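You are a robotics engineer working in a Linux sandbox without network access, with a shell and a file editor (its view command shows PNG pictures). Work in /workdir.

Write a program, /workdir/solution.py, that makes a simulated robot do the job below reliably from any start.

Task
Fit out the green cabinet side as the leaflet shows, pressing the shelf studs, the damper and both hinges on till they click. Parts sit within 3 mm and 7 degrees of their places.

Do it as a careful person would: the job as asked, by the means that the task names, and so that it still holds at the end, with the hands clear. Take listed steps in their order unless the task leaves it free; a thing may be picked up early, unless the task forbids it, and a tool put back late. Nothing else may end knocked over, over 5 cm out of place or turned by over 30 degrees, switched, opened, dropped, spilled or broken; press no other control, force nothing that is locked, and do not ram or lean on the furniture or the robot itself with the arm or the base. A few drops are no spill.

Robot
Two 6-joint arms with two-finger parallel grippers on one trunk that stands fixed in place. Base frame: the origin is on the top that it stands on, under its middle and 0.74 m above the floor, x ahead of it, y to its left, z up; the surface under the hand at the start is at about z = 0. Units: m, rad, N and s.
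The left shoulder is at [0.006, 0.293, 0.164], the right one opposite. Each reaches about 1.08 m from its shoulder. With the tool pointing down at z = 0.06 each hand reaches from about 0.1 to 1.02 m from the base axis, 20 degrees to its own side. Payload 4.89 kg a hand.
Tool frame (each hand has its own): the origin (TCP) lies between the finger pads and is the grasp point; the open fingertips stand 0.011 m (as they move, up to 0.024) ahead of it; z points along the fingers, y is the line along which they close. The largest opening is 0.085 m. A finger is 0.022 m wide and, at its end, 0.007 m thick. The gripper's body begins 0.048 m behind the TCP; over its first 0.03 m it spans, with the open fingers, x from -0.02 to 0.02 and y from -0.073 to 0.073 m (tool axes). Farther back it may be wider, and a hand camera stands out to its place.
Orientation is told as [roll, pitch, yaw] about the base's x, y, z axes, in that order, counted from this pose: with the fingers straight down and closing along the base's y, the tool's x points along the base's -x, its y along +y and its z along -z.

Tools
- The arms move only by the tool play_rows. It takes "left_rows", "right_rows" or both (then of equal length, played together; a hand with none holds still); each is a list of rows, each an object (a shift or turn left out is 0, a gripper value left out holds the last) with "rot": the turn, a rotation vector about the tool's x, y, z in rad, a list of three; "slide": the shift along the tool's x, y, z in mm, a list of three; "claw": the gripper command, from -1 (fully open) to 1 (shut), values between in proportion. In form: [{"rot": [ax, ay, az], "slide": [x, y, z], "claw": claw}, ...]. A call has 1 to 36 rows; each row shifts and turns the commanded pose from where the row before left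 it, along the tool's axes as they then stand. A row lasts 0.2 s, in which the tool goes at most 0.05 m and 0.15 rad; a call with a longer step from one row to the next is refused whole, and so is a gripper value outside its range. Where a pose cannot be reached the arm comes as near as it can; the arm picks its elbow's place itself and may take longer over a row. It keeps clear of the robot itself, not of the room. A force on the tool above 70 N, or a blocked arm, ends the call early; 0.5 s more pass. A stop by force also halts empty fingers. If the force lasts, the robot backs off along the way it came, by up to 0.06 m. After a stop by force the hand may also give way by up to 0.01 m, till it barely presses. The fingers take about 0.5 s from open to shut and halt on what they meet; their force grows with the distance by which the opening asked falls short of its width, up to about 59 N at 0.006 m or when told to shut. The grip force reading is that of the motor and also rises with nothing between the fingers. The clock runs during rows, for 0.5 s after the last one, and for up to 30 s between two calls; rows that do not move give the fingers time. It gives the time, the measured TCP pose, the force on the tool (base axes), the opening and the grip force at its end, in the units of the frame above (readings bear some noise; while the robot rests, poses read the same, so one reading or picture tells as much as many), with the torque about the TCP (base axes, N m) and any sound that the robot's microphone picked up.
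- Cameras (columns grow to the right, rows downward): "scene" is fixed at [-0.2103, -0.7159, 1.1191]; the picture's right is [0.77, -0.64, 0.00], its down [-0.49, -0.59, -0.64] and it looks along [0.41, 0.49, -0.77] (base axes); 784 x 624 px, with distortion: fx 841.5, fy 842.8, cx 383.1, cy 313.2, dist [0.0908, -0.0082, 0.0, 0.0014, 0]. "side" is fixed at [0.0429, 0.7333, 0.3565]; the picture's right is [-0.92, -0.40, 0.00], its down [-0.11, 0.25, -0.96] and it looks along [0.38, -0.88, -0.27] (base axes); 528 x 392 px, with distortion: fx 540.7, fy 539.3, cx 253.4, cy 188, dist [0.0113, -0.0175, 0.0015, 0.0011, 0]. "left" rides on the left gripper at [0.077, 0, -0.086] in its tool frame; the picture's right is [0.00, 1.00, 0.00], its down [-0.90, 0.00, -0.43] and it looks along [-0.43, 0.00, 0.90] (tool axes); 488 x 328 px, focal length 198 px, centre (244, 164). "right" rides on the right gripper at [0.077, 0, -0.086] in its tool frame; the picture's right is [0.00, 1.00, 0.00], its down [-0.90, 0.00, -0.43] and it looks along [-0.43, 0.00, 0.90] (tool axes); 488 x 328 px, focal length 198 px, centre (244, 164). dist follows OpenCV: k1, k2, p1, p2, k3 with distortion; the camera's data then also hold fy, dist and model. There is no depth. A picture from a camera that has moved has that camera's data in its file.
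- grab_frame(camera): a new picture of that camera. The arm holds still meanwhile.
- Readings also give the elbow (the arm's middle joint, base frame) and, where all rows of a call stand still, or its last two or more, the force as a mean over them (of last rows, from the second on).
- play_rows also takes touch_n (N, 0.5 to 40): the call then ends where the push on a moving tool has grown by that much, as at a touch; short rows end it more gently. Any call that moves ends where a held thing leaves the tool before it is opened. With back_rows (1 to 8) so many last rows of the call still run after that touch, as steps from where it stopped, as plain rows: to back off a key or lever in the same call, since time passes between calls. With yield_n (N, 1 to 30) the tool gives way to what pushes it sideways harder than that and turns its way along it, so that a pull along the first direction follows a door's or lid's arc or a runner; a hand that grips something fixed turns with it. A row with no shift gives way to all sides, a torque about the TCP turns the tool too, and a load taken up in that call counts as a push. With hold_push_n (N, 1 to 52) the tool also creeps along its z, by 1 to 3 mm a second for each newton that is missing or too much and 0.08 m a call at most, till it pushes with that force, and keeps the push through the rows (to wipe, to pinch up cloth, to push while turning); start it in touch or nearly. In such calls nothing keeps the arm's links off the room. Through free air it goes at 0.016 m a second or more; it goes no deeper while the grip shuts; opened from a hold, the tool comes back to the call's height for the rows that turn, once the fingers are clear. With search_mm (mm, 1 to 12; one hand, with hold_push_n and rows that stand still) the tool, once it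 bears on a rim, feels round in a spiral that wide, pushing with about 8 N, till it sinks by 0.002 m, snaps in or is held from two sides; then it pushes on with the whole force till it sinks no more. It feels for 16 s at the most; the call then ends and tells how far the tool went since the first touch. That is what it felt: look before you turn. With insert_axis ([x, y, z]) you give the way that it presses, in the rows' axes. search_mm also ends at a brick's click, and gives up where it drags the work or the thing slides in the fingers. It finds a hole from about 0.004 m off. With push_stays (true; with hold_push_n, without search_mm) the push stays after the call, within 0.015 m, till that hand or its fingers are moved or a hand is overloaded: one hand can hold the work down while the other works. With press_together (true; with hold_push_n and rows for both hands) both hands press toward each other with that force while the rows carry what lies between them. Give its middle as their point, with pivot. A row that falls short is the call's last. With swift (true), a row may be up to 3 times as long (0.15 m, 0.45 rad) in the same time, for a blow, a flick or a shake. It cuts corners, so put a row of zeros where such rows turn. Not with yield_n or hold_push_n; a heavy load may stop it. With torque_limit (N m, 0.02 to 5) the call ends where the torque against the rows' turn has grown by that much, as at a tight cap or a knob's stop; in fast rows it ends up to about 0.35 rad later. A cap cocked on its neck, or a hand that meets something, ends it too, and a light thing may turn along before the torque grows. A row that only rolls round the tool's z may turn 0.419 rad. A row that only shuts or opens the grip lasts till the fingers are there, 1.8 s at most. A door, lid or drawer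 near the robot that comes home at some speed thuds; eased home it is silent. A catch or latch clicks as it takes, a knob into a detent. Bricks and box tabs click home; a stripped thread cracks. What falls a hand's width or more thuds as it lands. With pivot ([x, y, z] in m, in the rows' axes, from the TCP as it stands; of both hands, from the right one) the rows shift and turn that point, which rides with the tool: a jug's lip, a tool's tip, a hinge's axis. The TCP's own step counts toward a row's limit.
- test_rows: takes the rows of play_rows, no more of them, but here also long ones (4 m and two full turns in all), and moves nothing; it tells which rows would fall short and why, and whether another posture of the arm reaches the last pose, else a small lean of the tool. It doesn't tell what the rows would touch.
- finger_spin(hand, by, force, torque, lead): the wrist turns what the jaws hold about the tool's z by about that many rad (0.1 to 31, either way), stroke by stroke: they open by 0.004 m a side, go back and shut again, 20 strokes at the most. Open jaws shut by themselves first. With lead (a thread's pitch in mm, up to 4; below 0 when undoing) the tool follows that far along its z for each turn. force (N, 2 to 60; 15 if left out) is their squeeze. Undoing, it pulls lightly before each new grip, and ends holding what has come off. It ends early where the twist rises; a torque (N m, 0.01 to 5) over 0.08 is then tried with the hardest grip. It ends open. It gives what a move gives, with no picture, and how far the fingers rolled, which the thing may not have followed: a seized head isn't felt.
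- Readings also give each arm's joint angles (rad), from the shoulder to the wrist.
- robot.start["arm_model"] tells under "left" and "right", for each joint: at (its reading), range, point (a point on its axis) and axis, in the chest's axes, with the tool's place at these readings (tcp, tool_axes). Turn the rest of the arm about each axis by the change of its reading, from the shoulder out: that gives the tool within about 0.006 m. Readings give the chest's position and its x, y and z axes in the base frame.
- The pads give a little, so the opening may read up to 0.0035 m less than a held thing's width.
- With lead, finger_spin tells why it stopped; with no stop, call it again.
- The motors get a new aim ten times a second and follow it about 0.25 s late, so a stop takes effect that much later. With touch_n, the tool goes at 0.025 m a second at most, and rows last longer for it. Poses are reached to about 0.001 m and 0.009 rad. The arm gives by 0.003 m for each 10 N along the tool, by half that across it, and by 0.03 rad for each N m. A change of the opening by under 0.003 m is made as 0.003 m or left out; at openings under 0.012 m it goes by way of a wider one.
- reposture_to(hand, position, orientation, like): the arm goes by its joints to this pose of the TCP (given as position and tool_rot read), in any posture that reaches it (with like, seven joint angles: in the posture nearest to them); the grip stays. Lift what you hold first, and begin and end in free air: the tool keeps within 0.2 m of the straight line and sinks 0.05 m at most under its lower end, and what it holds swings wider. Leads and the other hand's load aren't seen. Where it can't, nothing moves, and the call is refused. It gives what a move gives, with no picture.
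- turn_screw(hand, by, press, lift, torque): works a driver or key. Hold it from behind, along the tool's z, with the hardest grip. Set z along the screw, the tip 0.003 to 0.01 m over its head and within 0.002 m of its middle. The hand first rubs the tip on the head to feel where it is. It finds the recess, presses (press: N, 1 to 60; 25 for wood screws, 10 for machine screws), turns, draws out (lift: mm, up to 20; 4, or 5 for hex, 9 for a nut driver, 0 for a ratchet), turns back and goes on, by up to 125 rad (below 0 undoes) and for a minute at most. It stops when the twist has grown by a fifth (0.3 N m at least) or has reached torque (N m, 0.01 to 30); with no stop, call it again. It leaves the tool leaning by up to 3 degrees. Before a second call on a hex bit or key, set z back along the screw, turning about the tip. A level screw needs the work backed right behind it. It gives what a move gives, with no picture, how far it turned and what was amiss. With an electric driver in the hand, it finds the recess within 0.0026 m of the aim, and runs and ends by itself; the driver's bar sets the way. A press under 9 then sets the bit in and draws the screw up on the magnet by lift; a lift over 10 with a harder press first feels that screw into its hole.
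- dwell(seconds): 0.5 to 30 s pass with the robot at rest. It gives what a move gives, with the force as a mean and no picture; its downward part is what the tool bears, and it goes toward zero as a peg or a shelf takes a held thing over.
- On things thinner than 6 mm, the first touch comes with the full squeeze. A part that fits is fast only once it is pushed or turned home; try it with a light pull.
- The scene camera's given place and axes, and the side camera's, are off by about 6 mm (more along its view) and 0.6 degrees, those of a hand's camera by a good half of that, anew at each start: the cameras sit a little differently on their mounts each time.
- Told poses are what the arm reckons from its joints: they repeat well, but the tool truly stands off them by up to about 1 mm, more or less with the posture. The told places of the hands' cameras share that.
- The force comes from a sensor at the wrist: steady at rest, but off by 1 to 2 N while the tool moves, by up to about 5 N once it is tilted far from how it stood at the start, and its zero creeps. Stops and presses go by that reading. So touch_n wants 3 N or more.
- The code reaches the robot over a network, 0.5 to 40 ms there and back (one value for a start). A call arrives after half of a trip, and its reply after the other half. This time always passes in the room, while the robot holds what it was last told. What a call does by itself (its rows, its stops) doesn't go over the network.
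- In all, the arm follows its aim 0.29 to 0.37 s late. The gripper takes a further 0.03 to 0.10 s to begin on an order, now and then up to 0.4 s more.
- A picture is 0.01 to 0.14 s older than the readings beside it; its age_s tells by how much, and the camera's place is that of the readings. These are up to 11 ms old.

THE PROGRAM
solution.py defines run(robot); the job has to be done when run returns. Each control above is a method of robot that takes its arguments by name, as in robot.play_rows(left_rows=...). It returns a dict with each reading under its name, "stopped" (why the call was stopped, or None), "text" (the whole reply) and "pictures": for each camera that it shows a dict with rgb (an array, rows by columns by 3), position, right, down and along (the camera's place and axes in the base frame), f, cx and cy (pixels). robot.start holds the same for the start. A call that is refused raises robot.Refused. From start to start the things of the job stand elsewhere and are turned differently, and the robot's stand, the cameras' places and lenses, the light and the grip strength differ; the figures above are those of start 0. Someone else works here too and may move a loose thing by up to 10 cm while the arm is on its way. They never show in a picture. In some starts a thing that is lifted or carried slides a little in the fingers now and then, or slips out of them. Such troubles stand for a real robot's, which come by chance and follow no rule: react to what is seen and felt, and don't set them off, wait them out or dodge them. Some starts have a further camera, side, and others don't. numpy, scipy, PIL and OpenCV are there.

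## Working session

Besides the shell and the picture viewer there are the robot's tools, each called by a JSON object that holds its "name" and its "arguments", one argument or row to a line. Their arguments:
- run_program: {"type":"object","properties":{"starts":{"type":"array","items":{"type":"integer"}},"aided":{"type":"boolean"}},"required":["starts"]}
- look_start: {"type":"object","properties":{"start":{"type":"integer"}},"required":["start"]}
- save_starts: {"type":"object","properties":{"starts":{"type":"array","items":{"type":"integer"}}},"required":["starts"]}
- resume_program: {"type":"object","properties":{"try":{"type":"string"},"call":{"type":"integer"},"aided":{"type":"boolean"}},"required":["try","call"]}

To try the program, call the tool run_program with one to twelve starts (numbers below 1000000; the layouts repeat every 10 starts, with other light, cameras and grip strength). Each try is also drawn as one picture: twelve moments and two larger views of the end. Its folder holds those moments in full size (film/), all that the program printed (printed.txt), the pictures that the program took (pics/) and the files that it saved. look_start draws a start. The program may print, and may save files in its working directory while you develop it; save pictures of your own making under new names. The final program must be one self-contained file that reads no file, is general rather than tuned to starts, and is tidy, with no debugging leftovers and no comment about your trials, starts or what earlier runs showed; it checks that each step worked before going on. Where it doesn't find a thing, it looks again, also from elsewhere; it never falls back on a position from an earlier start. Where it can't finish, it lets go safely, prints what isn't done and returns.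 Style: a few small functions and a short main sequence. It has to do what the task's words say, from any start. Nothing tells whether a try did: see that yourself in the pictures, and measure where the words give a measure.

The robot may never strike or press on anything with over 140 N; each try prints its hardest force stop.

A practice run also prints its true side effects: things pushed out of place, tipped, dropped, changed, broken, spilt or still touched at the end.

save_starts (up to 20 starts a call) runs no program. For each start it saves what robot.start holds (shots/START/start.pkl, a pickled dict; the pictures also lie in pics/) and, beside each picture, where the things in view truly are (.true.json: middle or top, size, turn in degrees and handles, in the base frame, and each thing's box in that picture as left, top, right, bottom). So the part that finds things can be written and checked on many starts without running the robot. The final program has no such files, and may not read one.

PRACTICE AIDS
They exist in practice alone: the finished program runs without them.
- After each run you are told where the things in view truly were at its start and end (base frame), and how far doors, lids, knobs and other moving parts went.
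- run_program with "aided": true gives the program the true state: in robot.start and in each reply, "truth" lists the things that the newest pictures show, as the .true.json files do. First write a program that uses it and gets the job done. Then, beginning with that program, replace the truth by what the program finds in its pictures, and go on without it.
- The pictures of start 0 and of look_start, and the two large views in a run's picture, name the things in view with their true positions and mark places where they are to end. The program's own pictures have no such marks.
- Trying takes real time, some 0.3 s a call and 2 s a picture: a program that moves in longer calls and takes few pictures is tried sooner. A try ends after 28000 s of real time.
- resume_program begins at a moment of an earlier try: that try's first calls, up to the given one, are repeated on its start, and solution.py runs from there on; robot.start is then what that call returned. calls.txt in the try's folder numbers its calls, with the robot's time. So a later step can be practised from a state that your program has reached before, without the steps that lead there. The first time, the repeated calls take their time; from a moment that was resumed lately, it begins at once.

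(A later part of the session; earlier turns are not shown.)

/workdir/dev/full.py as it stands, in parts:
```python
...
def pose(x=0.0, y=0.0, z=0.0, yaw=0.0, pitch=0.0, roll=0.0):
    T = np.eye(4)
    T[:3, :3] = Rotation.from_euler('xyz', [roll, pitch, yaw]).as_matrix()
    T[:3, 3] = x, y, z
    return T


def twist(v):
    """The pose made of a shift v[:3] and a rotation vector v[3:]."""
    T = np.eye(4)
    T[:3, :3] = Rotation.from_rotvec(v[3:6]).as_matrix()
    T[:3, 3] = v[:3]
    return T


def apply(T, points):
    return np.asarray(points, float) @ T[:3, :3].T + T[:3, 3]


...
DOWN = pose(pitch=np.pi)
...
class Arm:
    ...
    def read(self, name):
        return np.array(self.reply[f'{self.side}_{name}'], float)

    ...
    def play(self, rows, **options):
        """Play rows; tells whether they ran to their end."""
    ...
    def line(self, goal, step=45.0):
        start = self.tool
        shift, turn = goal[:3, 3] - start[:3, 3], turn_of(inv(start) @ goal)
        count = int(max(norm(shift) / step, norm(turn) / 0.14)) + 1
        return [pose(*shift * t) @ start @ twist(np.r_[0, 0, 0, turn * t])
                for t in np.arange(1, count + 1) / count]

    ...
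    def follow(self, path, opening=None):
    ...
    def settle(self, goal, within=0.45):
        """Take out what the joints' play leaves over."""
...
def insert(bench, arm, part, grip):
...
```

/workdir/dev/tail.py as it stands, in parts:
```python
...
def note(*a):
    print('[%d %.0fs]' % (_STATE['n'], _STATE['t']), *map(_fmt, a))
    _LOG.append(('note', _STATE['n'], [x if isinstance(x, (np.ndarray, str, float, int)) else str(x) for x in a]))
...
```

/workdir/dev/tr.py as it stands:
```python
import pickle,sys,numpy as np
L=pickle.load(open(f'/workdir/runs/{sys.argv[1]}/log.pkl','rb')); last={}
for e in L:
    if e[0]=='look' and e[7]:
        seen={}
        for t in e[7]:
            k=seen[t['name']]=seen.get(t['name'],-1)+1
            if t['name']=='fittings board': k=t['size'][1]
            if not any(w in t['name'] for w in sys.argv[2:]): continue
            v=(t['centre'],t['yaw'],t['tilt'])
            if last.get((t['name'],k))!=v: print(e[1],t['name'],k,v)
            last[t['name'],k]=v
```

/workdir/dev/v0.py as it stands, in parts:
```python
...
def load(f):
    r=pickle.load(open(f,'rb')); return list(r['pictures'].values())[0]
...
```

View /workdir/start0/pics/000_scene.png

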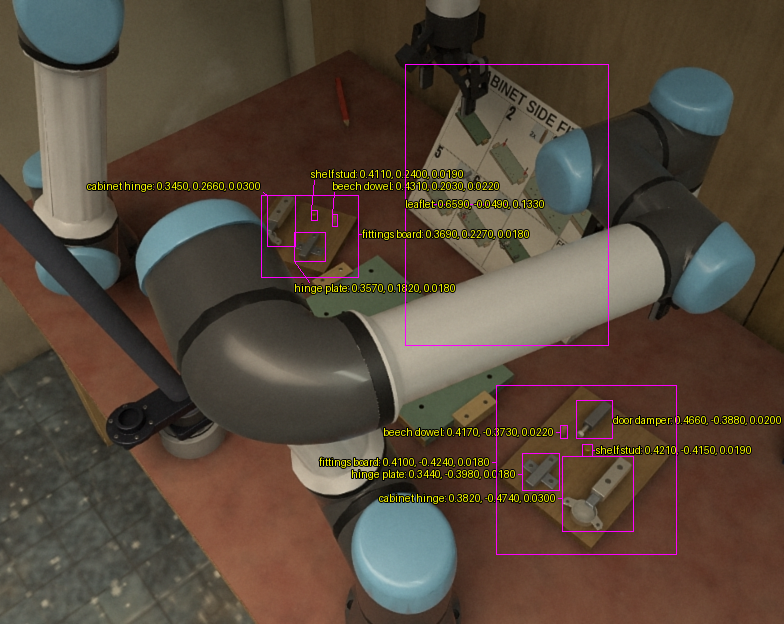

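```bash
cd /workdir; cat runs/008_start1/printed.txt | cut -c1-220 | head -120; ls view | head -50; nproc
```

```text
[17 21s] cal left [-1.6, -0.9, 3.0] r[0.2, 0.1, 0.5] [407.2, -79.9, 17.9] r[0.0, 0.0, -0.3]
[19 24s] board left [252.4, 268.5, 0.0] r[0.0, 0.0, 6.7] 0.72
[32 44s] cal right [1.1, -0.9, -2.4] r[0.4, -0.2, 0.3] [406.9, -80.1, 19.0] r[0.0, 0.0, -0.1]
[34 48s] board right [239.0, -368.8, 0.0] r[0.0, 0.0, 3.6] 0.76
[34 48s] ===== dowel left
[34 48s] grasp (0.00 85.73 11.65) left 0.00
[37 54s] board near [252.7, 267.8, 0.0] r[0.0, 0.0, 6.8] 0.73
[37 54s] part [-0.3, -0.2, 0.0] r[0.0, 0.0, 0.0] 0.60
[41 58s] in hand gripped [-0.4, -0.1, 0.1] r[-0.0, -0.2, 0.0] 0.55 [-0.7, 0.0, 32.2] r[-0.0, -180.0, -0.0]
[44 62s] in hand over [-0.2, 0.5, -0.4] r[0.0, 0.8, 0.0] 0.59 [-0.7, 0.0, 32.2] r[-0.0, -180.0, -0.0]
[50 68s] touch [-0.2, 0.1, 10.1] stopped in row 5 (left hand): TOUCH; the commanded pose now lies on the row's line, as far along as the tool got
[51 69s] lean [-0.2, 0.0, 10.0] None
[52 71s] push [-0.3, -0.2, 9.8] 
[57 77s] top [0.5, -0.2, 7.5] stopped in row 3 (left hand): TOUCH; the commanded pose now lies on the row's line, as far along as the tool got
[58 78s] press 30 [1.9, -1.2, 2.5] [-1.4, -0.6, 22.0] 
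[59 80s] press 50 [1.6, -1.9, 1.7] [-8.5, 3.3, 49.6] 
[62 82s] seated [0.5, -0.1, 0.5] r[1.1, 0.6, -0.0] 0.74
[62 82s] ===== dowel right
[62 82s] grasp (55.24 83.74 6.61) left -0.52
[65 90s] board near [239.4, -368.1, 0.0] r[0.0, 0.0, 3.5] 0.70
[65 90s] part [-0.2, 0.1, 0.0] r[0.0, 0.0, -0.0] 0.79
[70 95s] in hand gripped [-0.2, -0.2, 0.8] r[-0.0, 0.8, -0.0] 0.58 [0.1, 0.0, 32.3] r[-0.0, -180.0, -0.0]
[73 99s] in hand over [0.5, 0.0, 0.4] r[0.0, -1.1, 0.0] 0.55 [0.1, 0.0, 32.3] r[-0.0, -180.0, -0.0]
[78 104s] touch [0.0, -0.5, 9.3] stopped in row 6 (left hand): TOUCH; the commanded pose now lies on the row's line, as far along as the tool got
[79 106s] push [0.3, -0.9, 7.9] 
[85 113s] top [-0.4, -0.4, 7.9] stopped in row 3 (left hand): TOUCH; the commanded pose now lies on the row's line, as far along as the tool got
[86 114s] press 30 [0.8, -1.6, 5.4] [-0.2, -1.4, 24.8] 
[87 115s] press 50 [1.8, -2.5, 2.5] [-4.1, 5.2, 48.8] 
[90 118s] seated [0.0, -0.0, 0.1] r[1.7, 0.0, -0.0] 0.60
[90 118s] ===== shelf stud right
[90 118s] grasp (52.62 20.30 4.54) left 0.26
[92 120s] board near [239.9, -367.9, 0.0] r[0.0, 0.0, 3.6] 0.73
[92 120s] part [-0.1, -0.1, 0.0] r[0.0, 0.0, -0.0] 0.80
[97 125s] in hand gripped [-0.0, 0.5, 0.0] r[0.0, -1.5, 0.0] 0.64 [-0.2, 0.0, 26.6] r[-0.0, -180.0, -0.0]
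[100 129s] in hand over [0.2, 0.5, -0.4] r[-0.0, -2.7, 0.0] 0.66 [-0.2, 0.0, 26.6] r[-0.0, -180.0, -0.0]
[106 136s] touch [0.1, 0.0, 1.4] stopped in row 6 (left hand): TOUCH; the commanded pose now lies on the row's line, as far along as the tool got
[107 138s] push [0.7, -0.6, 1.2] 
[113 145s] top [-0.1, 0.3, 1.5] stopped in row 4 (left hand): TOUCH; the commanded pose now lies on the row's line, as far along as the tool got
[114 146s] heard snap
[114 146s] press 30 [0.1, 0.3, 0.3] [-7.2, 6.6, 28.7] snap
[117 149s] seated [-0.2, 0.3, -0.1] r[-0.3, -0.5, -0.0] 0.89
[117 149s] ===== shelf stud left
[117 149s] grasp (0.00 57.68 14.05) left 0.00
[119 152s] board near [252.6, 267.9, 0.0] r[0.0, 0.0, 6.8] 0.73
[119 152s] part [-0.2, 0.0, 0.0] r[0.0, 0.0, 0.0] 0.73
[123 155s] in hand gripped [0.0, -0.1, 0.3] r[0.0, -1.2, -0.0] 0.63 [-0.5, 0.0, 27.1] r[-0.0, -180.0, -0.0]
[126 160s] in hand over [0.9, 0.4, -0.8] r[0.0, -2.9, 0.0] 0.74 [-0.5, 0.0, 27.1] r[-0.0, -180.0, -0.0]
[132 167s] touch [0.1, -0.5, 1.5] stopped in row 6 (left hand): TOUCH; the commanded pose now lies on the row's line, as far along as the tool got
[133 168s] push [0.2, -0.6, 1.3] 
[138 174s] top [0.4, 0.7, 1.6] stopped in row 4 (left hand): TOUCH; the commanded pose now lies on the row's line, as far along as the tool got
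[139 176s] heard snap
[139 176s] press 30 [0.0, 0.3, 0.6] [-5.4, 5.6, 26.7] snap
[142 178s] seated [-0.5, 0.0, -0.3] r[-0.1, -0.6, -0.0] 0.89
[142 178s] ===== damper right
[142 178s] grasp (0.00 39.49 29.20) right 0.00
[146 190s] board near [239.5, -368.5, 0.0] r[0.0, 0.0, 3.9] 0.84
[146 190s] part [0.0, 0.1, 0.0] r[0.0, 0.0, 0.0] 0.86
[150 193s] in hand gripped [-0.2, 0.0, 0.6] r[-0.0, 0.2, 0.1] 0.77 [0.5, 0.0, 27.8] r[-0.0, -180.0, -0.0]
[153 197s] in hand over [0.2, -0.0, 0.6] r[-0.0, -0.3, 0.1] 0.74 [0.5, 0.0, 27.8] r[-0.0, -180.0, -0.0]
[155 201s] touch [0.3, -0.0, 0.3] stopped in row 6 (right hand): TOUCH; the commanded pose now lies on the row's line, as far along as the tool got
[156 202s] push [0.3, 0.2, 0.1] 
[161 208s] top [0.2, -0.1, 0.3] stopped in row 4 (right hand): TOUCH; the commanded pose now lies on the row's line, as far along as the tool got
[162 210s] heard snap
[162 210s] press 30 [-0.2, -0.1, -0.9] [-8.4, -5.0, 28.5] snap
[165 212s] seated [0.1, -0.2, -0.4] r[0.5, -0.5, -0.4] 0.77
[165 212s] ===== hinge plate right
[165 212s] grasp (261.04 2.04 20.80) left -3.14
[169 228s] board near [239.5, -368.3, 0.0] r[0.0, 0.0, 3.6] 0.77
[169 228s] part [0.1, -0.1, 0.0] r[0.0, 0.0, -0.0] 0.84
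[173 231s] in hand gripped [0.2, 0.9, 0.6] r[0.0, -0.3, -0.1] 0.78 [-0.2, 0.0, 28.5] r[-180.0, -0.0, 0.0]
[176 235s] in hand over [-0.6, 0.7, -0.6] r[-0.0, 0.1, -0.1] 0.76 [-0.2, 0.0, 28.5] r[-180.0, -0.0, 0.0]
[179 239s] touch [0.5, -0.7, 0.1] None
[180 240s] push [0.5, -0.7, 0.1] 
[184 244s] seated [0.0, 0.2, -0.4] r[-0.2, 0.0, -0.3] 0.85
[184 244s] ===== hinge plate left
[184 244s] grasp (0.00 25.69 20.80) left 0.00
[186 250s] board near [252.8, 267.2, 0.0] r[0.0, 0.0, 6.8] 0.70
[186 250s] part [-0.2, 0.0, 0.0] r[0.0, 0.0, 0.2] 0.75
[191 255s] in hand gripped [-0.0, 0.5, 0.4] r[-0.0, -0.1, -0.0] 0.62 [0.6, 0.0, 28.9] r[-0.0, -180.0, -0.0]
[194 259s] in hand over [1.3, 0.4, 0.5] r[-0.0, -3.1, -0.2] 0.68 [0.6, 0.0, 28.9] r[-0.0, -180.0, -0.0]
[196 262s] touch [-0.2, -0.5, 0.5] None
[197 263s] push [-0.3, -0.6, 0.2] 
[201 267s] seated [-0.5, 0.0, -0.1] r[-0.0, -0.4, -0.3] 0.78
[201 267s] ===== hinge left
[201 267s] grasp (50.00 72.46 9) right 0.00
[205 288s] board near [251.6, 266.9, 0.0] r[0.0, 0.0, 6.8] 0.80
[205 288s] part [0.1, 0.1, 0.0] r[0.0, 0.0, 0.1] 0.81
[211 293s] in hand gripped [-0.0, 0.1, 1.0] r[0.0, 0.1, 0.0] 0.77 [0.2, 0.0, 30.9] r[-0.0, -180.0, -0.0]
[214 297s] in hand over [-0.4, -0.1, 1.1] r[-0.0, -0.1, -0.0] 0.77 [0.2, 0.0, 30.9] r[-0.0, -180.0, -0.0]
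[216 301s] touch [-0.0, 0.5, 0.4] stopped in row 6 (right hand): TOUCH; the commanded pose now lies on the row's line, as far along as the tool got
[217 302s] push [0.3, 0.6, 0.2] 
[223 310s] top [0.6, 0.4, 0.6] stopped in row 4 (right hand): TOUCH; the commanded pose now lies on the row's line, as far along as the tool got
[224 311s] press 30 [0.8, 0.5, 0.2] [-4.5, -6.4, 29.3] 
[225 312s] heard snap
[225 312s] press 50 [0.3, 0.2, -0.9] [-8.1, -10.9, 47.9] snap
[228 315s] seated [-0.1, 0.0, 0.2] r[-0.1, 0.2, -0.1] 0.82
[228 315s] ===== hinge right
[228 315s] grasp (81.42 20.51 9) left -3.14
[234 339s] board near [239.9, -368.0, 0.0] r[0.0, 0.0, 3.5] 0.71
[234 339s] part [0.0, 0.0, 0.0] r[0.0, 0.0, -0.1] 0.69
[239 345s] in hand gripped [0.3, 0.9, 0.8] r[0.0, -1.1, -0.1] 0.67 [0.5, 0.0, 30.9] r[-180.0, -0.0, 0.0]
[242 349s] in hand over [2.2, 0.8, 3.1] r[0.0, 1.3, 0.1] 0.30 [0.5, 0.0, 30.9] r[-180.0, -0.0, 0.0]
[248 355s] touch [-0.7, -0.4, 11.2] stopped in row 3 (left hand): TOUCH; the commanded pose now lies on the row's line, as far along as the tool got
[249 356s] lean [-0.3, -0.5, 8.5] None
[250 368s] search [0.6, -1.9, 6.0] : [[1.0, 0.0, 0.0], [0.0, 1.0, 0.0], [0.0, 0.0, 1.0]]
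stopped in row 3 (left hand): it sank and bears again, or is held from two sides; the commanded pose is now the measured one
[251 370s] push [0.9, -1.8, 4.8] 
[256 377s] top [0.1, -0.9, 1.7] stopped in row 4 (left hand): TOUCH; the commanded pose now lies on the row's line, as far along as the tool got
[257 378s] heard snap
[257 378s] press 30 [-0.0, -0.7, 0.5] [-4.8, 8.2, 28.4] snap
[260 380s] seated [1.0, -0.4, 0.4] r[-0.1, 0.5, 0.3] 0.67
real 301 cpu 6
a.png
b.png
c.png
2
```

```bash
cd /workdir; cat > dev/path.py <<'E'
import sys,pickle,re,numpy as np
sys.path.insert(0,'/workdir/dev')
from full import *
L=pickle.load(open(f'/workdir/runs/{sys.argv[1]}/log.pkl','rb'))
def get(text,k): return np.array(eval(re.search(k+r': (\[.*?\]|[-\d.]+)',text).group(1)))
tool={}
for e in L:
    if e[0]!='call': continue
    for s in ('left','right'):
        rows=e[3].get(s+'_rows')
        if rows and s in tool:
            T=tool[s]; P=[]
            for r in rows:
                T=T@twist(np.r_[r.get('slide',[0,0,0]),r.get('rot',[0,0,0])]); P.append(np.r_[T[:3,3],apply(T,[85,0,-90])])
            P=np.array(P); m=np.maximum(P[:,0],P[:,3]); ok=(P[:,1]>-420)&(P[:,1]<220)
            if (m*ok).max()>480: i=(m*ok).argmax(); print(e[1],s,'tcp',P[i,:3].round(),'cam',P[i,3:].round())
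        tool[s]=pose(*1000*get(e[4],s+'_position'),*get(e[4],s+'_tool_rot')[::-1])@DOWN
E
python3 dev/path.py 008_start1; echo; python3 dev/path.py 008_start5; python3 dev/tr.py 008_start1 leaflet;  python3 dev/tr.py 008_start5 leaflet; python3 dev/tr.py 008_start1 dowel; python3 dev/tr.py 008_start5 dowel; grep -n -A16 "===== dowel" runs/008_start5/printed.txt | cut -c1-150
```

```text
2 right tcp [ 653. -282.  301.] cam [ 568. -282.  391.]
3 right tcp [ 653. -282.  330.] cam [ 568. -282.  420.]
4 left tcp [529.  19. 328.] cam [449.  19. 422.]
167 left tcp [574. 186. 195.] cam [540. 264. 285.]
204 right tcp [ 587. -220.  194.] cam [ 509. -186.  284.]
232 left tcp [625. 193. 195.] cam [589. 270. 285.]

114 right tcp [ 496. -315.  200.] cam [ 418. -281.  290.]
163 left tcp [636. 168. 191.] cam [566. 119. 280.]
204 right tcp [ 529. -281.  208.] cam [ 448. -256.  298.]
5 leaflet 0 ([0.628, -0.017, 0.133], -84.0, 0)
176 leaflet 0 ([0.63, -0.038, 0.133], -84.0, 0)
234 leaflet 0 ([0.599, -0.367, 0.133], -85.0, 0)
5 leaflet 0 ([0.644, -0.059, 0.133], -86.0, 0)
172 leaflet 0 ([0.66, -0.154, 0.133], -90.0, 0)
5 beech dowel 0 ([0.301, 0.223, 0.022], -83.0, 0)
5 beech dowel 1 ([0.248, -0.318, 0.022], -86.0, 0)
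44 beech dowel 0 ([0.407, 0.068, 0.048], -90.0, 0)
62 beech dowel 0 ([0.408, 0.068, 0.025], -90.0, 4)
70 beech dowel 1 ([0.249, -0.318, 0.022], -86.0, 0)
73 beech dowel 1 ([0.407, -0.227, 0.047], -60.0, 1)
90 beech dowel 1 ([0.408, -0.229, 0.026], -60.0, 6)
5 beech dowel 0 ([0.218, 0.176, 0.022], -57.0, 0)
5 beech dowel 1 ([0.329, -0.386, 0.022], -73.0, 0)
42 beech dowel 0 ([0.218, 0.177, 0.022], -57.0, 0)
45 beech dowel 0 ([0.406, 0.068, 0.048], -90.0, 0)
59 beech dowel 0 ([0.407, 0.068, 0.023], -90.0, 1)
69 beech dowel 1 ([0.408, -0.228, 0.047], -61.0, 0)
86 beech dowel 1 ([0.408, -0.227, 0.028], -59.0, 6)
5:[34 46s] ===== dowel left
6-[34 46s] grasp (0.00 65.34 11.65) left 0.00
7-[37 53s] board near [155.3, 195.7, 0.0] r[0.0, 0.0, 32.6] 0.71
8-[37 53s] part [-0.0, -0.2, 0.0] r[0.0, 0.0, -0.0] 0.64
9-[42 58s] in hand gripped [-0.4, -0.3, 0.5] r[0.0, 0.1, -0.0] 0.43 [0.7, 0.0, 32.6] r[-0.0, -180.0, -0.0]
10-[45 62s] in hand over [0.5, 0.8, -0.0] r[-0.0, -0.6, 0.0] 0.69 [0.7, 0.0, 32.6] r[-0.0, -180.0, -0.0]
11-[48 66s] touch [0.3, -0.4, 4.9] stopped in row 7 (left hand): TOUCH; the commanded pose now lies on the row's line, as far along as the tool got
12-[49 68s] push [0.9, -0.7, -0.9] 
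13-[54 74s] top [0.2, -0.1, -0.5] stopped in row 4 (left hand): TOUCH; the commanded pose now lies on the row's line, as far along as the tool got
14-[55 76s] press 30 [0.6, -0.8, -1.2] [-5.8, 1.2, 28.5] 
15-[56 77s] press 50 [0.9, -1.7, -1.2] [-10.6, 2.8, 48.8] 
16-[59 79s] seated [0.3, -0.1, 0.4] r[0.1, 0.4, -0.0] 0.76
17:[59 79s] ===== dowel right
18-[59 79s] grasp (5.24 45.24 6.61) right -0.52
19-[62 86s] board near [331.5, -437.5, 0.0] r[0.0, 0.0, 16.8] 0.69
20-[62 86s] part [-0.3, -0.3, 0.0] r[0.0, 0.0, 0.0] 0.51
21-[66 90s] in hand gripped [0.1, 0.6, -0.4] r[-0.0, -0.1, 0.0] 0.72 [0.2, 0.0, 32.0] r[-0.0, -180.0, -0.0]
22-[69 94s] in hand over [0.4, 0.2, -0.7] r[0.0, -1.2, -0.0] 0.73 [0.2, 0.0, 32.0] r[-0.0, -180.0, -0.0]
23-[75 100s] touch [-0.1, 0.4, 9.1] stopped in row 5 (right hand): TOUCH; the commanded pose now lies on the row's line, as far along as the tool got
24-[76 102s] push [0.6, 0.4, 7.0] 
25-[81 108s] top [0.2, 0.2, 6.8] stopped in row 4 (right hand): TOUCH; the commanded pose now lies on the row's line, as far along as the tool got
26-[82 109s] press 30 [2.5, 0.9, 5.5] [-0.9, 0.2, 27.3] 
27-[83 111s] press 50 [2.9, 1.6, 3.8] [-6.1, 0.8, 50.0] 
28-[86 113s] seated [-0.4, 0.3, -0.2] r[-1.5, -0.5, -0.0] 0.61
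29-[86 113s] ===== shelf stud right
30-[86 113s] grasp (2.62 55.74 4.54) right 0.26
31-[88 115s] board near [331.4, -437.3, 0.0] r[0.0, 0.0, 16.9] 0.69
32-[88 115s] part [-0.2, -0.1, 0.0] r[0.0, 0.0, 0.0] 0.77
33-[94 121s] in hand gripped [0.3, 0.1, -0.1] r[0.0, -0.9, 0.0] 0.81 [0.3, 0.0, 27.0] r[-0.0, -180.0, -0.0]
```

```bash
cd /workdir; ls runs/008_start1/pics | head -60 | tr '\n' ' '; cat > dev/calls.py <<'E'
import sys,pickle,re,numpy as np
L=pickle.load(open(f'/workdir/runs/{sys.argv[1]}/log.pkl','rb'))
def get(text,k):
    m=re.search(k+r': (\[.*?\]|[-\d.]+)',text)
    return np.array(eval(m.group(1))) if m else None
a,b=int(sys.argv[2]),int(sys.argv[3])
for e in L:
    if e[0]!='call' or not a<=e[1]<=b: continue
    for s in ('left','right'):
        rows=e[3].get(s+'_rows')
        if rows and e[2]=='play_rows':
            t=e[4]; tot=np.sum([r.get('slide',[0,0,0]) for r in rows],0).round(1)
            print(e[1],s[0],len(rows),tot,[round(r['claw'],2) for r in rows if 'claw' in r][:2],{k:v for k,v in e[3].items() if 'rows' not in k},'P',(1000*get(t,s+'_position')).round(1),'R',np.degrees(get(t,s+'_tool_rot')).round(1),'F',get(t,s+'_wrist_force'),'M',get(t,s+'_moment'),'w',(1000*get(t,s+'_gripper_width')).round(1),get(t,s+'_gripper_force'),t.split('chest axes')[1].split('\n',1)[1][:110].replace('\n','|') if '\n' in t.split('chest axes')[1] else '')
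E
python3 dev/calls.py 008_start1 40 59;python3 dev/calls.py 008_start1 74 87; python3 dev/calls.py 008_start5 46 50; python3 dev/calls.py 008_start5 73 77
python3 - <<'E'
from PIL import Image
ims=[Image.open(f'/workdir/runs/008_start1/pics/{n}_left.png').crop((194,100,294,250)).resize((500,750),Image.LANCZOS) for n in ('044','073')]
o=Image.new('RGB',(1000,750))
for i,m in enumerate(ims): o.paste(m,(500*i,0))
o.save('/workdir/view/a.png')
E
```

```text
000_left.json 000_left.png 000_right.json 000_right.png 000_scene.json 000_scene.png 000_side.json 000_side.png 006_left.json 006_left.png 008_left.json 008_left.png 011_left.json 011_left.png 013_left.json 013_left.png 016_left.json 016_left.png 018_left.json 018_left.png 020_left.json 020_left.png 023_left.json 023_left.png 027_right.json 027_right.png 029_right.json 029_right.png 032_right.json 032_right.png 034_right.json 034_right.png 037_right.json 037_right.png 039_right.json 039_right.png 041_right.json 041_right.png 045_left.json 045_left.png 050_left.json 050_left.png 054_left.json 054_left.png 075_left.json 075_left.png 079_left.json 079_left.png 085_left.json 085_left.png 089_left.json 089_left.png 109_left.json 109_left.png 111_left.json 111_left.png 117_left.json 117_left.png 120_left.json 120_left.png 40 l 1 [0 0 0] [1.0] {} P [300.6 222.8  48.2] R [0.2 0.2 6.9] F [0.  0.  0.7] M [0. 0. 0.] w 8.1 51.6 
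42 l 7 [  0.2   0.2 -51.8] [] {} P [301.  222.4  99.6] R [0.2 0.2 6.9] F [-0.2  0.2 -0.3] M [-0.01 -0.03 -0.01] w 8.1 51.7 
43 l 7 [ -96.  -162.    24.8] [] {} P [407.   67.9  74.6] R [-0.3 -0.1 -0.5] F [-0.1 -0.2  0.2] M [ 0.03 -0.03  0.  ] w 8.1 51.6 
45 l 2 [-0.4  0.2  9.5] [] {} P [407.9  67.9  64.7] R [ 0.4  0.2 -0.5] F [-0.3 -0.1  0. ] M [ 0.03 -0.05  0.  ] w 8.1 51.4 
46 l 2 [ 0.4  0.1 -0.3] [] {} P [407.9  67.9  64.9] R [ 0.3  0.2 -0.5] F [-0.1 -0.1  0.2] M [ 0.02 -0.01  0.02] w 8.1 51.7 
47 l 2 [ 0.4  0.1 -0.2] [] {} P [406.9  68.4  65.8] R [ 0.3  0.2 -0.5] F [-0.2  0.1  0.2] M [-0.01 -0.04 -0.02] w 8.1 52.0 
48 l 2 [-0.4 -0.2  0.5] [] {} P [407.9  68.1  64.7] R [ 0.3  0.2 -0.5] F [-0.4  0.2  0.2] M [-0.03 -0.06  0.  ] w 8.1 51.5 
49 l 2 [ 0.4 -0.  -0.3] [] {} P [407.   68.4  65.6] R [ 0.3  0.2 -0.5] F [ 0.1 -0.2  0.2] M [0.02 0.01 0.  ] w 8.1 52.1 
50 l 7 [-0.1 -0.1 16. ] [] {'touch_n': 8} P [407.2  68.2  60.2] R [ 0.3  0.2 -0.5] F [0.  0.  0.6] M [0.01 0.01 0.  ] w 8.1 51.7 stopped in row 5 (left hand): the force on the tool changed by as much as was asked; the commanded pose now li
51 l 3 [0 0 0] [] {'hold_push_n': 10} P [407.2  68.1  60.1] R [ 0.4  0.2 -0.5] F [-2.7  1.6 10.9] M [0.03 0.08 0.  ] w 8.1 52.2 
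52 l 4 [0 0 0] [] {'hold_push_n': 18} P [407.1  67.9  59.9] R [ 0.4  0.3 -0.5] F [-4.9  1.5 17.8] M [0.13 0.15 0.  ] w 8.1 51.8 
53 l 1 [0 0 0] [0.55] {} P [407.3  67.5  57.5] R [ 0.3  0.1 -0.5] F [-0.2  0.1  0.2] M [-0.03 -0.05  0.  ] w 19.3 0.1 
54 l 3 [  0   0 -45] [] {} P [406.8  67.8  98.6] R [ 0.3  0.1 -0.5] F [ 0.1  0.  -0.6] M [ 0.01  0.01 -0.03] w 19.3 0.1 
55 l 2 [-1.3  0.2 14. ] [1.0] {} P [408.1  68.4  84.6] R [-0.2  0.   0. ] F [ 0.  -0.3  0.2] M [ 0.05 -0.01  0.  ] w 0.0 37.2 
56 l 2 [ 0.  -0.3  8. ] [] {} P [408.1  68.2  77.1] R [-0.2  0.   0. ] F [ 0.  -0.2  0.3] M [0.02 0.   0.  ] w 0.0 37.8 
57 l 4 [ 0.   0.1 15. ] [] {'touch_n': 5} P [408.6  67.9  72.1] R [-0.2  0.   0. ] F [-0.1 -0.4  0.3] M [ 0.04 -0.01  0.  ] w 0.0 37.9 stopped in row 3 (left hand): the force on the tool changed by as much as was asked; the commanded pose now li
58 l 4 [0 0 0] [] {'hold_push_n': 30} P [410.   66.9  67.1] R [-0.5 -0.3  0. ] F [-1.4 -0.6 22. ] M [-0.02  0.04  0.  ] w 0.0 41.7 
59 l 4 [0 0 0] [] {'hold_push_n': 50} P [409.7  66.2  66.3] R [-0.5 -0.3 -0.1] F [-8.5  3.3 49.6] M [0.07 0.23 0.  ] w 0.0 42.2 
74 l 2 [ 0.  -0.9  8.7] [] {} P [ 406.2 -228.4   65.7] R [-0.1 -0.1 -0.2] F [ 0.1 -0.1  0.3] M [0.   0.02 0.01] w 8.1 51.3 
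75 l 2 [-0.1  0.3  0.3] [] {} P [ 406.1 -228.3   65.7] R [-0.1 -0.1 -0.2] F [-0.1  0.   0.1] M [0. 0. 0.] w 8.1 51.7 
76 l 2 [-0.2  0.3  0.3] [] {} P [ 406.6 -227.2   64.9] R [-0.1 -0.1 -0.2] F [-0.3 -0.1  0.2] M [ 0.01 -0.04  0.01] w 8.1 51.9 
77 l 2 [ 0.2 -0.5 -0.2] [] {} P [ 406.2 -228.2   64.9] R [-0.1 -0.1 -0.2] F [-0.2  0.   0.1] M [-0.01 -0.02  0.01] w 8.1 51.8 
78 l 7 [ 0.  0. 16.] [] {'touch_n': 8} P [ 406.4 -228.4   59.5] R [-0.1 -0.1 -0.2] F [ 0.  -0.6 -0.5] M [ 0.04 -0.07  0.  ] w 8.1 51.9 stopped in row 6 (left hand): the force on the tool changed by as much as was asked; the commanded pose now li
79 l 4 [0 0 0] [] {'hold_push_n': 18} P [ 406.7 -228.8   58.1] R [-0.1 -0.2 -0.2] F [-2.9  3.7 17.6] M [0.19 0.01 0.01] w 8.1 51.9 
80 l 1 [0 0 0] [0.55] {} P [ 406.7 -228.7   58. ] R [-0.1 -0.2 -0.2] F [-0.3  0.   0. ] M [ 0.   -0.05 -0.01] w 19.6 0.1 
81 l 3 [  0   0 -45] [] {} P [ 406.4 -228.5   94.9] R [-0.1 -0.2 -0.2] F [-0.1 -0.5 -0.5] M [ 0.07 -0.03 -0.03] w 19.6 0.0 
82 l 2 [ 0.2  0.6 10.3] [1.0] {} P [ 406. -227.   85.] R [ 0.   0.3 -0.2] F [-0.4 -0.2  0. ] M [ 0.03 -0.06 -0.01] w 0.0 41.5 
83 l 2 [-0.3 -0.9  8.4] [] {} P [ 406.9 -228.5   76.4] R [ 0.   0.3 -0.2] F [-0.3 -0.2 -0.2] M [ 0.03 -0.05  0.  ] w 0.0 41.9 
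84 l 2 [ 0.4  0.4 -0.2] [] {} P [ 405.7 -228.2   76.5] R [ 0.   0.3 -0.2] F [ 0.1 -0.4  0.1] M [0.05 0.   0.01] w 0.0 41.4 
85 l 4 [-0.1 -0.  15. ] [] {'touch_n': 5} P [ 405.9 -228.3   72.5] R [ 0.   0.3 -0.2] F [ 0.2 -1.   0.6] M [ 0.06 -0.01 -0.01] w 0.0 41.4 stopped in row 3 (left hand): the force on the tool changed by as much as was asked; the commanded pose now li
86 l 4 [0 0 0] [] {'hold_push_n': 30} P [ 407.1 -229.5   70. ] R [-0.5 -0.1 -0.2] F [-0.2 -1.4 24.8] M [ 0.07 -0.05  0.  ] w 0.0 41.7 
87 l 4 [0 0 0] [] {'hold_push_n': 50} P [ 408.1 -230.4   67.1] R [-0.6 -0.2 -0.2] F [-4.1  5.2 48.8] M [0.17 0.07 0.04] w 0.0 41.6 
46 l 2 [-0.4  1.2  8.8] [] {} P [407.8  68.9  66.2] R [-0.1 -0.4 -0.3] F [0.2 1.  0. ] M [-0.14  0.02 -0.01] w 8.0 54.0 
47 l 2 [-0.  -0.2  0.1] [] {} P [407.9  68.9  66.2] R [0.1 0.3 0.2] F [-0.8  0.  -0.4] M [-0.01 -0.12 -0.01] w 8.0 53.8 
48 l 7 [-0.1 -0.  16. ] [] {'touch_n': 8} P [408.1  68.3  56. ] R [-0.2  0.1  0.2] F [ 0.5 -0.4 -4.3] M [-0.07 -0.14 -0.02] w 8.0 53.5 stopped in row 7 (left hand): the force on the tool changed by as much as was asked; the commanded pose now li
49 l 4 [0 0 0] [] {'hold_push_n': 18} P [408.7  68.   50.2] R [-0.1  0.2  0.2] F [-2.9 -0.4 12.2] M [-0.07 -0.01 -0.02] w 8.0 53.9 
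50 l 1 [0 0 0] [0.55] {} P [408.6  68.1  50.2] R [-0.1  0.2  0.2] F [-0.9  0.3 -0.8] M [-0.04 -0.13 -0.01] w 19.2 0.1 
73 r 2 [ 0.3 -0.  -0.1] [] {} P [ 406.6 -229.    64.6] R [-0.2 -0.1  0.1] F [-0.7 -0.5  0.1] M [ 0.09 -0.09  0.01] w 8.0 53.7 
74 r 2 [-0.3  0.5 -0.1] [] {} P [ 407.1 -227.4   64.5] R [-0.2 -0.1  0.1] F [-0.6  0.   0. ] M [ 0.01 -0.08  0.01] w 8.0 54.0 
75 r 7 [ 0.  0. 16.] [] {'touch_n': 8} P [ 406.9 -227.9   58.9] R [-0.2 -0.1  0.1] F [-0.1  0.  -1.4] M [0.01 0.06 0.01] w 8.0 53.4 stopped in row 5 (right hand): the force on the tool changed by as much as was asked; the commanded pose now l
76 r 4 [0 0 0] [] {'hold_push_n': 18} P [ 407.6 -227.9   56.8] R [-0.2 -0.2  0.1] F [-3.   0.  16.2] M [0.01 0.07 0.01] w 8.0 53.6 
77 r 1 [0 0 0] [0.55] {} P [ 407.6 -227.9   56.8] R [-0.2 -0.1  0.1] F [-0.1  0.2  0.4] M [ 0.   -0.02  0.01] w 19.6 0.0 Traceback (most recent call last):
  File "<stdin>", line 2, in <module>
    fp = builtins.open(filename, "rb")
FileNotFoundError: [Errno 2] No such file or directory: '/workdir/runs/008_start1/pics/044_left.png'
```

View /workdir/view/a.png

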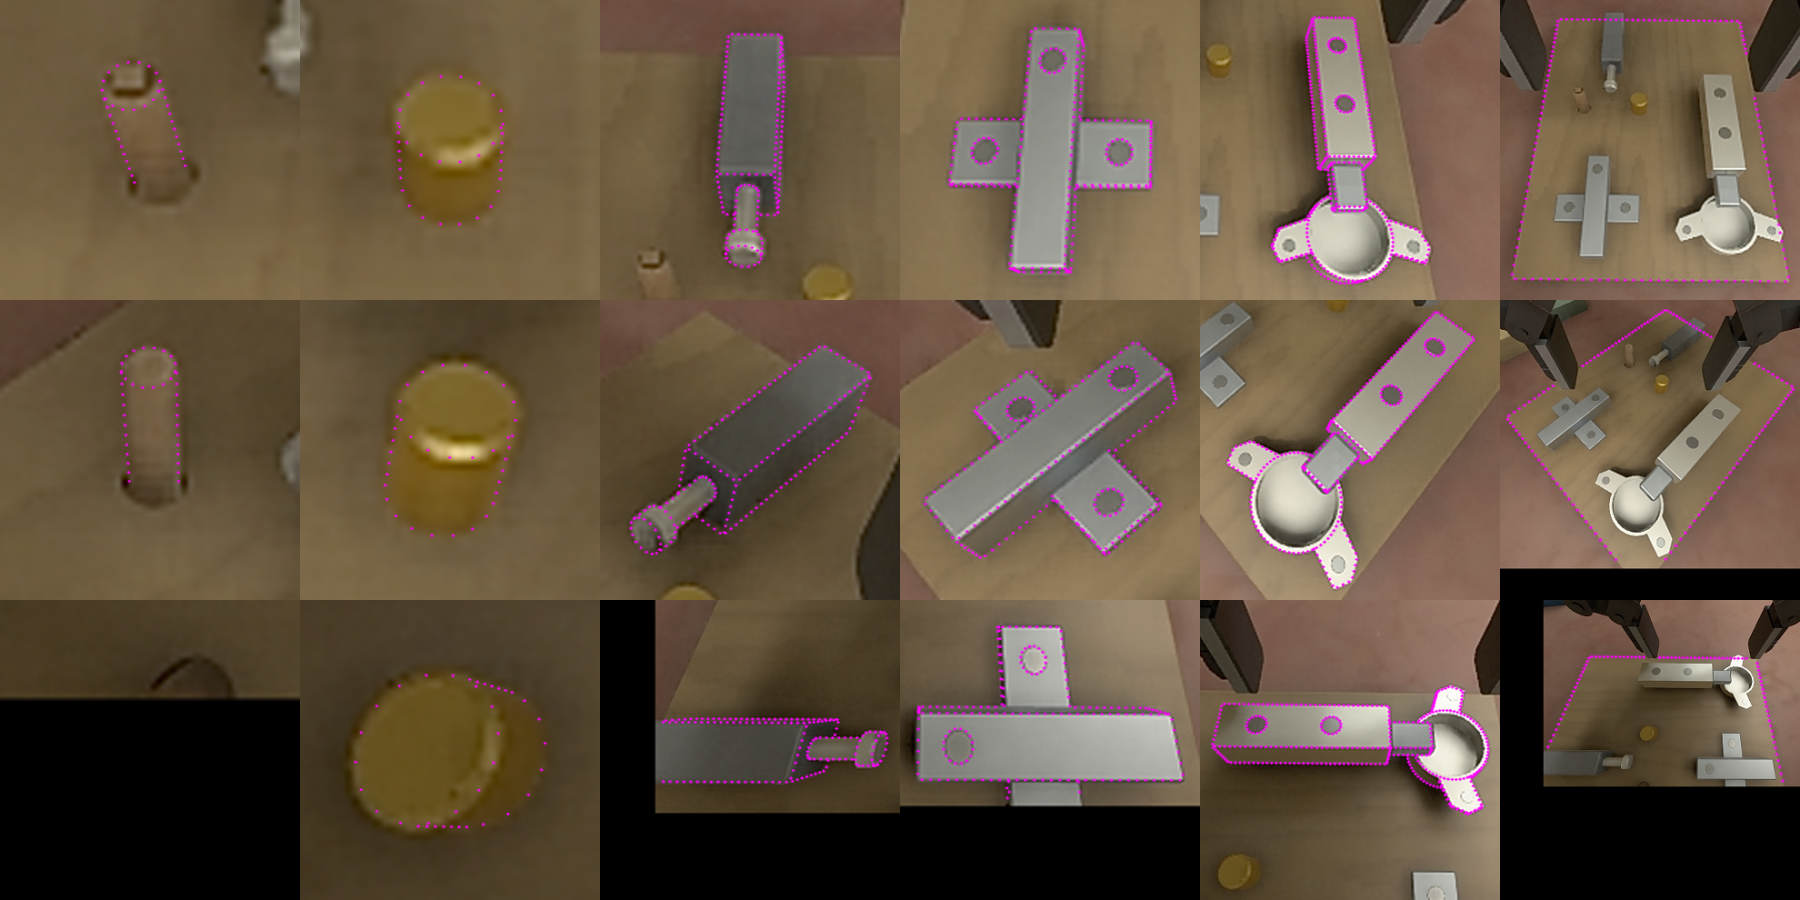

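```bash
cd /workdir; sed -n 36,56p runs/008_start1/calls.txt | cut -c1-150
cat > dev/x1.py <<'E'

def run(robot):
    arm = Arm(robot, 'left')
    top = pose(407.4, 68.1, 66) @ DOWN
    for dx, dy in ((0, 0), (-1, 0), (1, 0), (0, 1), (0, -1), (-2, 0), (2, 0), (0, 0)):
        goal = pose(dx, dy) @ top
        arm.follow(arm.line(goal))
        arm.settle(goal)
        note('--- over', dx, dy, arm.tool)
        for i in range(9):
            arm.play([{'slide': [0, 0, 2]}, {}, {}])
            note('  ', arm.tool[:3, 3], arm.read('wrist_force'), arm.read('moment'))
            if arm.read('wrist_force')[2] > 14: break
        arm.play([{'slide': [0, 0, -2]}] * (i + 1))
E
cat dev/full.py dev/x1.py dev/tail.py > solution.py
```

```text
36 54.0 s play_rows
37 54.0 s grab_frame
38 55.3 s play_rows
39 56.5 s play_rows
40 57.5 s play_rows
41 57.5 s grab_frame
42 59.5 s play_rows
43 61.5 s play_rows
44 61.6 s grab_frame
45 62.6 s play_rows
46 63.6 s play_rows
47 64.6 s play_rows
48 65.6 s play_rows
49 66.6 s play_rows
50 68.2 s play_rows
51 69.4 s play_rows
52 70.8 s play_rows
53 72.7 s play_rows
54 73.9 s play_rows
55 74.9 s play_rows
56 75.9 s play_rows
```

{"name": "resume_program", "arguments": {
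  "try": "008_start1",
  "call": 44,
  "aided": true
}}

```text
start 1: the program ran to its end; ended at 155 s after 76 calls; force stops 0; side effects: side dowel is still touched; picture: runs/009_start1/film.png
truly, at the start (base frame, m): hinge plate middle [0.225, 0.229, 0.018], turned -83.0 degrees; beech dowel middle [0.301, 0.223, 0.022], turned -83.0 degrees; hinge plate middle [0.174, -0.339, 0.018], turned -86.0 degrees; beech dowel middle [0.248, -0.318, 0.022], turned -86.0 degrees; cabinet hinge middle [0.243, 0.312, 0.03], turned -83.0 degrees; shelf stud middle [0.296, 0.264, 0.019], turned -83.0 degrees; cabinet hinge middle [0.209, -0.417, 0.03], turned -86.0 degrees; shelf stud middle [0.251, -0.36, 0.019], turned -86.0 degrees; door damper middle [0.297, -0.335, 0.02], turned -86.0 degrees; leaflet middle [0.628, -0.017, 0.133], turned -84.0 degrees; screw box middle [0.68, -0.64, 0.024], turned -73.0 degrees
truly, at the end (base frame, m): hinge plate middle [0.225, 0.229, 0.018], turned -83.0 degrees; beech dowel middle [0.408, 0.069, 0.039], turned -90.0 degrees; hinge plate middle [0.174, -0.339, 0.018], turned -86.0 degrees; beech dowel middle [0.248, -0.318, 0.022], turned -86.0 degrees; cabinet hinge middle [0.243, 0.312, 0.03], turned -83.0 degrees; shelf stud middle [0.296, 0.264, 0.019], turned -83.0 degrees; cabinet hinge middle [0.209, -0.417, 0.03], turned -86.0 degrees; shelf stud middle [0.251, -0.36, 0.019], turned -86.0 degrees; door damper middle [0.297, -0.335, 0.02], turned -86.0 degrees; leaflet middle [0.628, -0.017, 0.133], turned -84.0 degrees; fittings board middle [0.252, 0.267, 0.018], turned -83.0 degrees; fittings board middle [0.24, -0.369, 0.018], turned -86.0 degrees; screw box middle [0.68, -0.64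, 0.024], turned -73.0 degrees
- over 0 1 [407.6, 69.5, 66.1] r[-0.0, -179.8, -0.6]
[35 103s]    [407.7, 69.3, 64.1] [-0.2, 0.2, -0.2] [-0.03, -0.04, 0.0]
[36 104s]    [406.9, 69.6, 62.1] [0.2, -0.1, 0.8] [0.02, 0.01, 0.01]
[37 106s]    [406.9, 69.6, 62.1] [-1.0, 0.4, 5.3] [0.06, 0.02, 0.01]
[38 107s]    [407.1, 69.4, 62.0] [-2.0, 0.7, 10.5] [0.13, 0.07, 0.01]
[39 108s]    [407.0, 68.5, 60.5] [-3.1, -2.0, 10.7] [-0.01, 0.05, -0.02]
[40 109s]    [407.0, 68.4, 60.5] [-5.1, -1.1, 15.2] [0.06, 0.1, -0.01]
[42 112s] --- over 0 -1 [407.6, 67.2, 66.5] r[0.0, 179.9, -0.4]
[43 113s]    [407.7, 67.5, 64.8] [-0.3, -0.4, -0.1] [0.05, -0.05, 0.01]
[44 114s]    [407.7, 67.3, 62.4] [0.1, -0.3, 0.0] [0.04, 0.0, 0.0]
[45 116s]    [407.5, 67.3, 60.8] [-1.6, 0.0, 1.8] [0.0, 0.0, 0.0]
[46 117s]    [406.9, 67.1, 60.3] [-2.9, 0.2, 4.4] [0.02, 0.0, 0.0]
[47 118s]    [406.9, 67.1, 60.2] [-3.1, 1.1, 11.1] [0.07, 0.06, 0.0]
[48 119s]    [406.8, 67.1, 60.2] [-4.3, 1.9, 16.3] [0.12, 0.13, 0.0]
[52 124s] --- over -2 0 [405.3, 68.0, 66.3] r[-0.0, -179.8, -0.4]
[53 125s]    [405.4, 68.9, 64.2] [-0.3, -0.2, 0.4] [0.04, -0.05, -0.01]
[54 126s]    [405.3, 68.9, 62.3] [-0.3, -0.5, 0.2] [0.09, -0.05, -0.02]
[55 128s]    [405.4, 68.5, 60.9] [-0.4, -1.4, 1.6] [0.0, -0.1, 0.0]
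[56 129s]    [405.7, 68.1, 60.4] [-1.2, -0.3, 5.3] [0.01, -0.07, 0.0]
[57 130s]    [406.0, 68.1, 60.0] [-2.1, -0.1, 9.8] [0.03, -0.04, -0.01]
[58 131s]    [405.9, 67.9, 57.7] [0.8, -0.6, 8.0] [-0.03, -0.13, -0.01]
[59 133s]    [406.1, 67.8, 57.3] [-0.5, 0.0, 12.4] [0.02, -0.07, 0.0]
[60 134s]    [406.2, 68.0, 55.7] [-0.4, 0.1, 12.9] [-0.02, -0.09, -0.01]
[61 135s]    [406.2, 67.9, 55.6] [-1.6, 0.8, 18.0] [-0.01, -0.09, 0.0]
[63 138s] --- over 2 0 [409.0, 68.2, 66.4] r[0.0, 179.9, -0.4]
[64 140s]    [409.0, 68.1, 64.0] [-0.6, -0.3, -0.1] [0.03, -0.09, 0.0]
[65 141s]    [409.0, 68.3, 62.0] [-0.2, 0.1, 0.4] [-0.02, -0.02, 0.0]
[66 142s]    [409.1, 68.2, 62.0] [-1.3, 0.6, 5.3] [0.04, 0.0, 0.01]
[67 143s]    [409.2, 68.0, 61.9] [-2.8, 0.7, 10.5] [0.12, 0.02, 0.01]
[68 144s]    [409.3, 67.9, 61.9] [-4.1, 1.9, 15.5] [0.13, 0.09, 0.02]
[70 147s] --- over 0 0 [407.3, 68.5, 66.1] r[-0.0, 179.7, 0.3]
[71 148s]    [407.5, 68.4, 63.8] [-0.4, -0.3, -0.2] [0.04, -0.07, -0.01]
[72 149s]    [407.4, 68.2, 61.9] [-0.5, -0.3, 0.9] [0.06, -0.07, -0.01]
[73 151s]    [407.4, 68.2, 61.9] [-1.6, 0.4, 5.6] [0.06, -0.04, 0.01]
[74 152s]    [407.5, 68.1, 61.9] [-3.0, 1.1, 11.0] [0.08, -0.02, 0.0]
[75 153s]    [407.7, 68.0, 61.9] [-4.3, 1.4, 16.0] [0.16, 0.02, 0.01]
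real 85 cpu 1
```

```bash
cd /workdir; cat runs/009_start1/printed.txt | head -32; python3 - <<'E'
from PIL import Image
import glob
fs=sorted(glob.glob('/workdir/runs/008_start1/pics/*_left.png'))
print([f[-12:-9] for f in fs])
ims=[Image.open(f'/workdir/runs/008_start1/pics/{n}_left.png').crop((214,150,274,240)).resize((500,750),Image.BICUBIC) for n in ('054','089','075')]
o=Image.new('RGB',(1500,750))
for i,m in enumerate(ims): o.paste(m,(500*i,0))
o.save('/workdir/view/a.png')
E
```

```text
[5 67s] --- over 0 0 [407.7, 68.6, 66.1] r[-0.0, -179.8, -0.4]
[6 68s]    [407.5, 68.7, 64.0] [-0.4, -0.3, 0.5] [0.05, -0.06, 0.01]
[7 69s]    [407.6, 68.6, 62.0] [-0.1, 0.0, 0.0] [0.0, -0.02, 0.01]
[8 70s]    [407.7, 68.3, 60.8] [-1.1, -0.3, 2.7] [-0.02, 0.03, 0.01]
[9 71s]    [407.5, 68.1, 60.5] [-2.5, 0.4, 8.0] [-0.04, 0.07, 0.01]
[10 73s]    [407.4, 68.0, 60.5] [-3.6, 1.5, 13.3] [0.02, 0.12, 0.01]
[11 74s]    [407.5, 68.1, 60.3] [-5.2, -0.3, 18.1] [0.0, 0.18, 0.0]
[13 77s] --- over -1 0 [406.0, 68.3, 66.1] r[0.0, 179.9, -0.4]
[14 78s]    [405.8, 68.5, 63.9] [-0.2, 0.0, -0.1] [-0.01, -0.02, -0.01]
[15 79s]    [405.7, 68.5, 61.8] [-0.1, -0.2, 0.2] [0.04, -0.01, 0.0]
[16 80s]    [405.9, 68.4, 60.5] [0.7, 0.3, 1.8] [-0.01, -0.02, 0.01]
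[17 81s]    [406.1, 68.3, 60.2] [-0.9, 1.0, 7.1] [0.01, 0.0, 0.0]
[18 83s]    [406.3, 68.3, 58.6] [-0.3, 0.6, 6.2] [-0.02, -0.02, 0.02]
[19 84s]    [406.5, 68.0, 57.9] [-2.0, 1.7, 10.5] [-0.01, 0.05, 0.0]
[20 85s]    [406.8, 67.8, 56.8] [-0.4, 1.6, 12.1] [-0.05, 0.04, 0.01]
[21 86s]    [406.7, 67.7, 55.2] [-1.0, 1.0, 14.2] [0.03, -0.01, -0.01]
[23 89s] --- over 1 0 [408.1, 68.3, 65.7] r[0.0, 179.9, -0.4]
[24 91s]    [408.3, 68.4, 63.7] [-0.1, 0.0, 0.0] [0.0, 0.0, 0.01]
[25 92s]    [408.3, 68.2, 62.2] [-0.2, 0.4, 1.1] [-0.07, -0.02, 0.0]
[26 93s]    [408.3, 68.2, 62.2] [-1.0, 0.3, 5.5] [0.06, 0.03, 0.0]
[27 94s]    [408.4, 68.0, 62.2] [-2.3, 1.0, 10.7] [0.07, 0.03, 0.0]
[28 96s]    [408.6, 67.9, 62.2] [-3.4, 2.1, 15.8] [0.05, 0.12, 0.0]
[34 102s] --- over 0 1 [407.6, 69.5, 66.1] r[-0.0, -179.8, -0.6]
[35 103s]    [407.7, 69.3, 64.1] [-0.2, 0.2, -0.2] [-0.03, -0.04, 0.0]
[36 104s]    [406.9, 69.6, 62.1] [0.2, -0.1, 0.8] [0.02, 0.01, 0.01]
[37 106s]    [406.9, 69.6, 62.1] [-1.0, 0.4, 5.3] [0.06, 0.02, 0.01]
[38 107s]    [407.1, 69.4, 62.0] [-2.0, 0.7, 10.5] [0.13, 0.07, 0.01]
[39 108s]    [407.0, 68.5, 60.5] [-3.1, -2.0, 10.7] [-0.01, 0.05, -0.02]
[40 109s]    [407.0, 68.4, 60.5] [-5.1, -1.1, 15.2] [0.06, 0.1, -0.01]
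[42 112s] --- over 0 -1 [407.6, 67.2, 66.5] r[0.0, 179.9, -0.4]
[43 113s]    [407.7, 67.5, 64.8] [-0.3, -0.4, -0.1] [0.05, -0.05, 0.01]
[44 114s]    [407.7, 67.3, 62.4] [0.1, -0.3, 0.0] [0.04, 0.0, 0.0]
['000', '006', '008', '011', '013', '016', '018', '020', '023', '045', '050', '054', '075', '079', '085', '089', '109', '111', '117', '120', '140', '142', '147', '150', '168', '199', '204', '207', '216', '218', '223', '227', '234', '271', '277', '280', '299']
```

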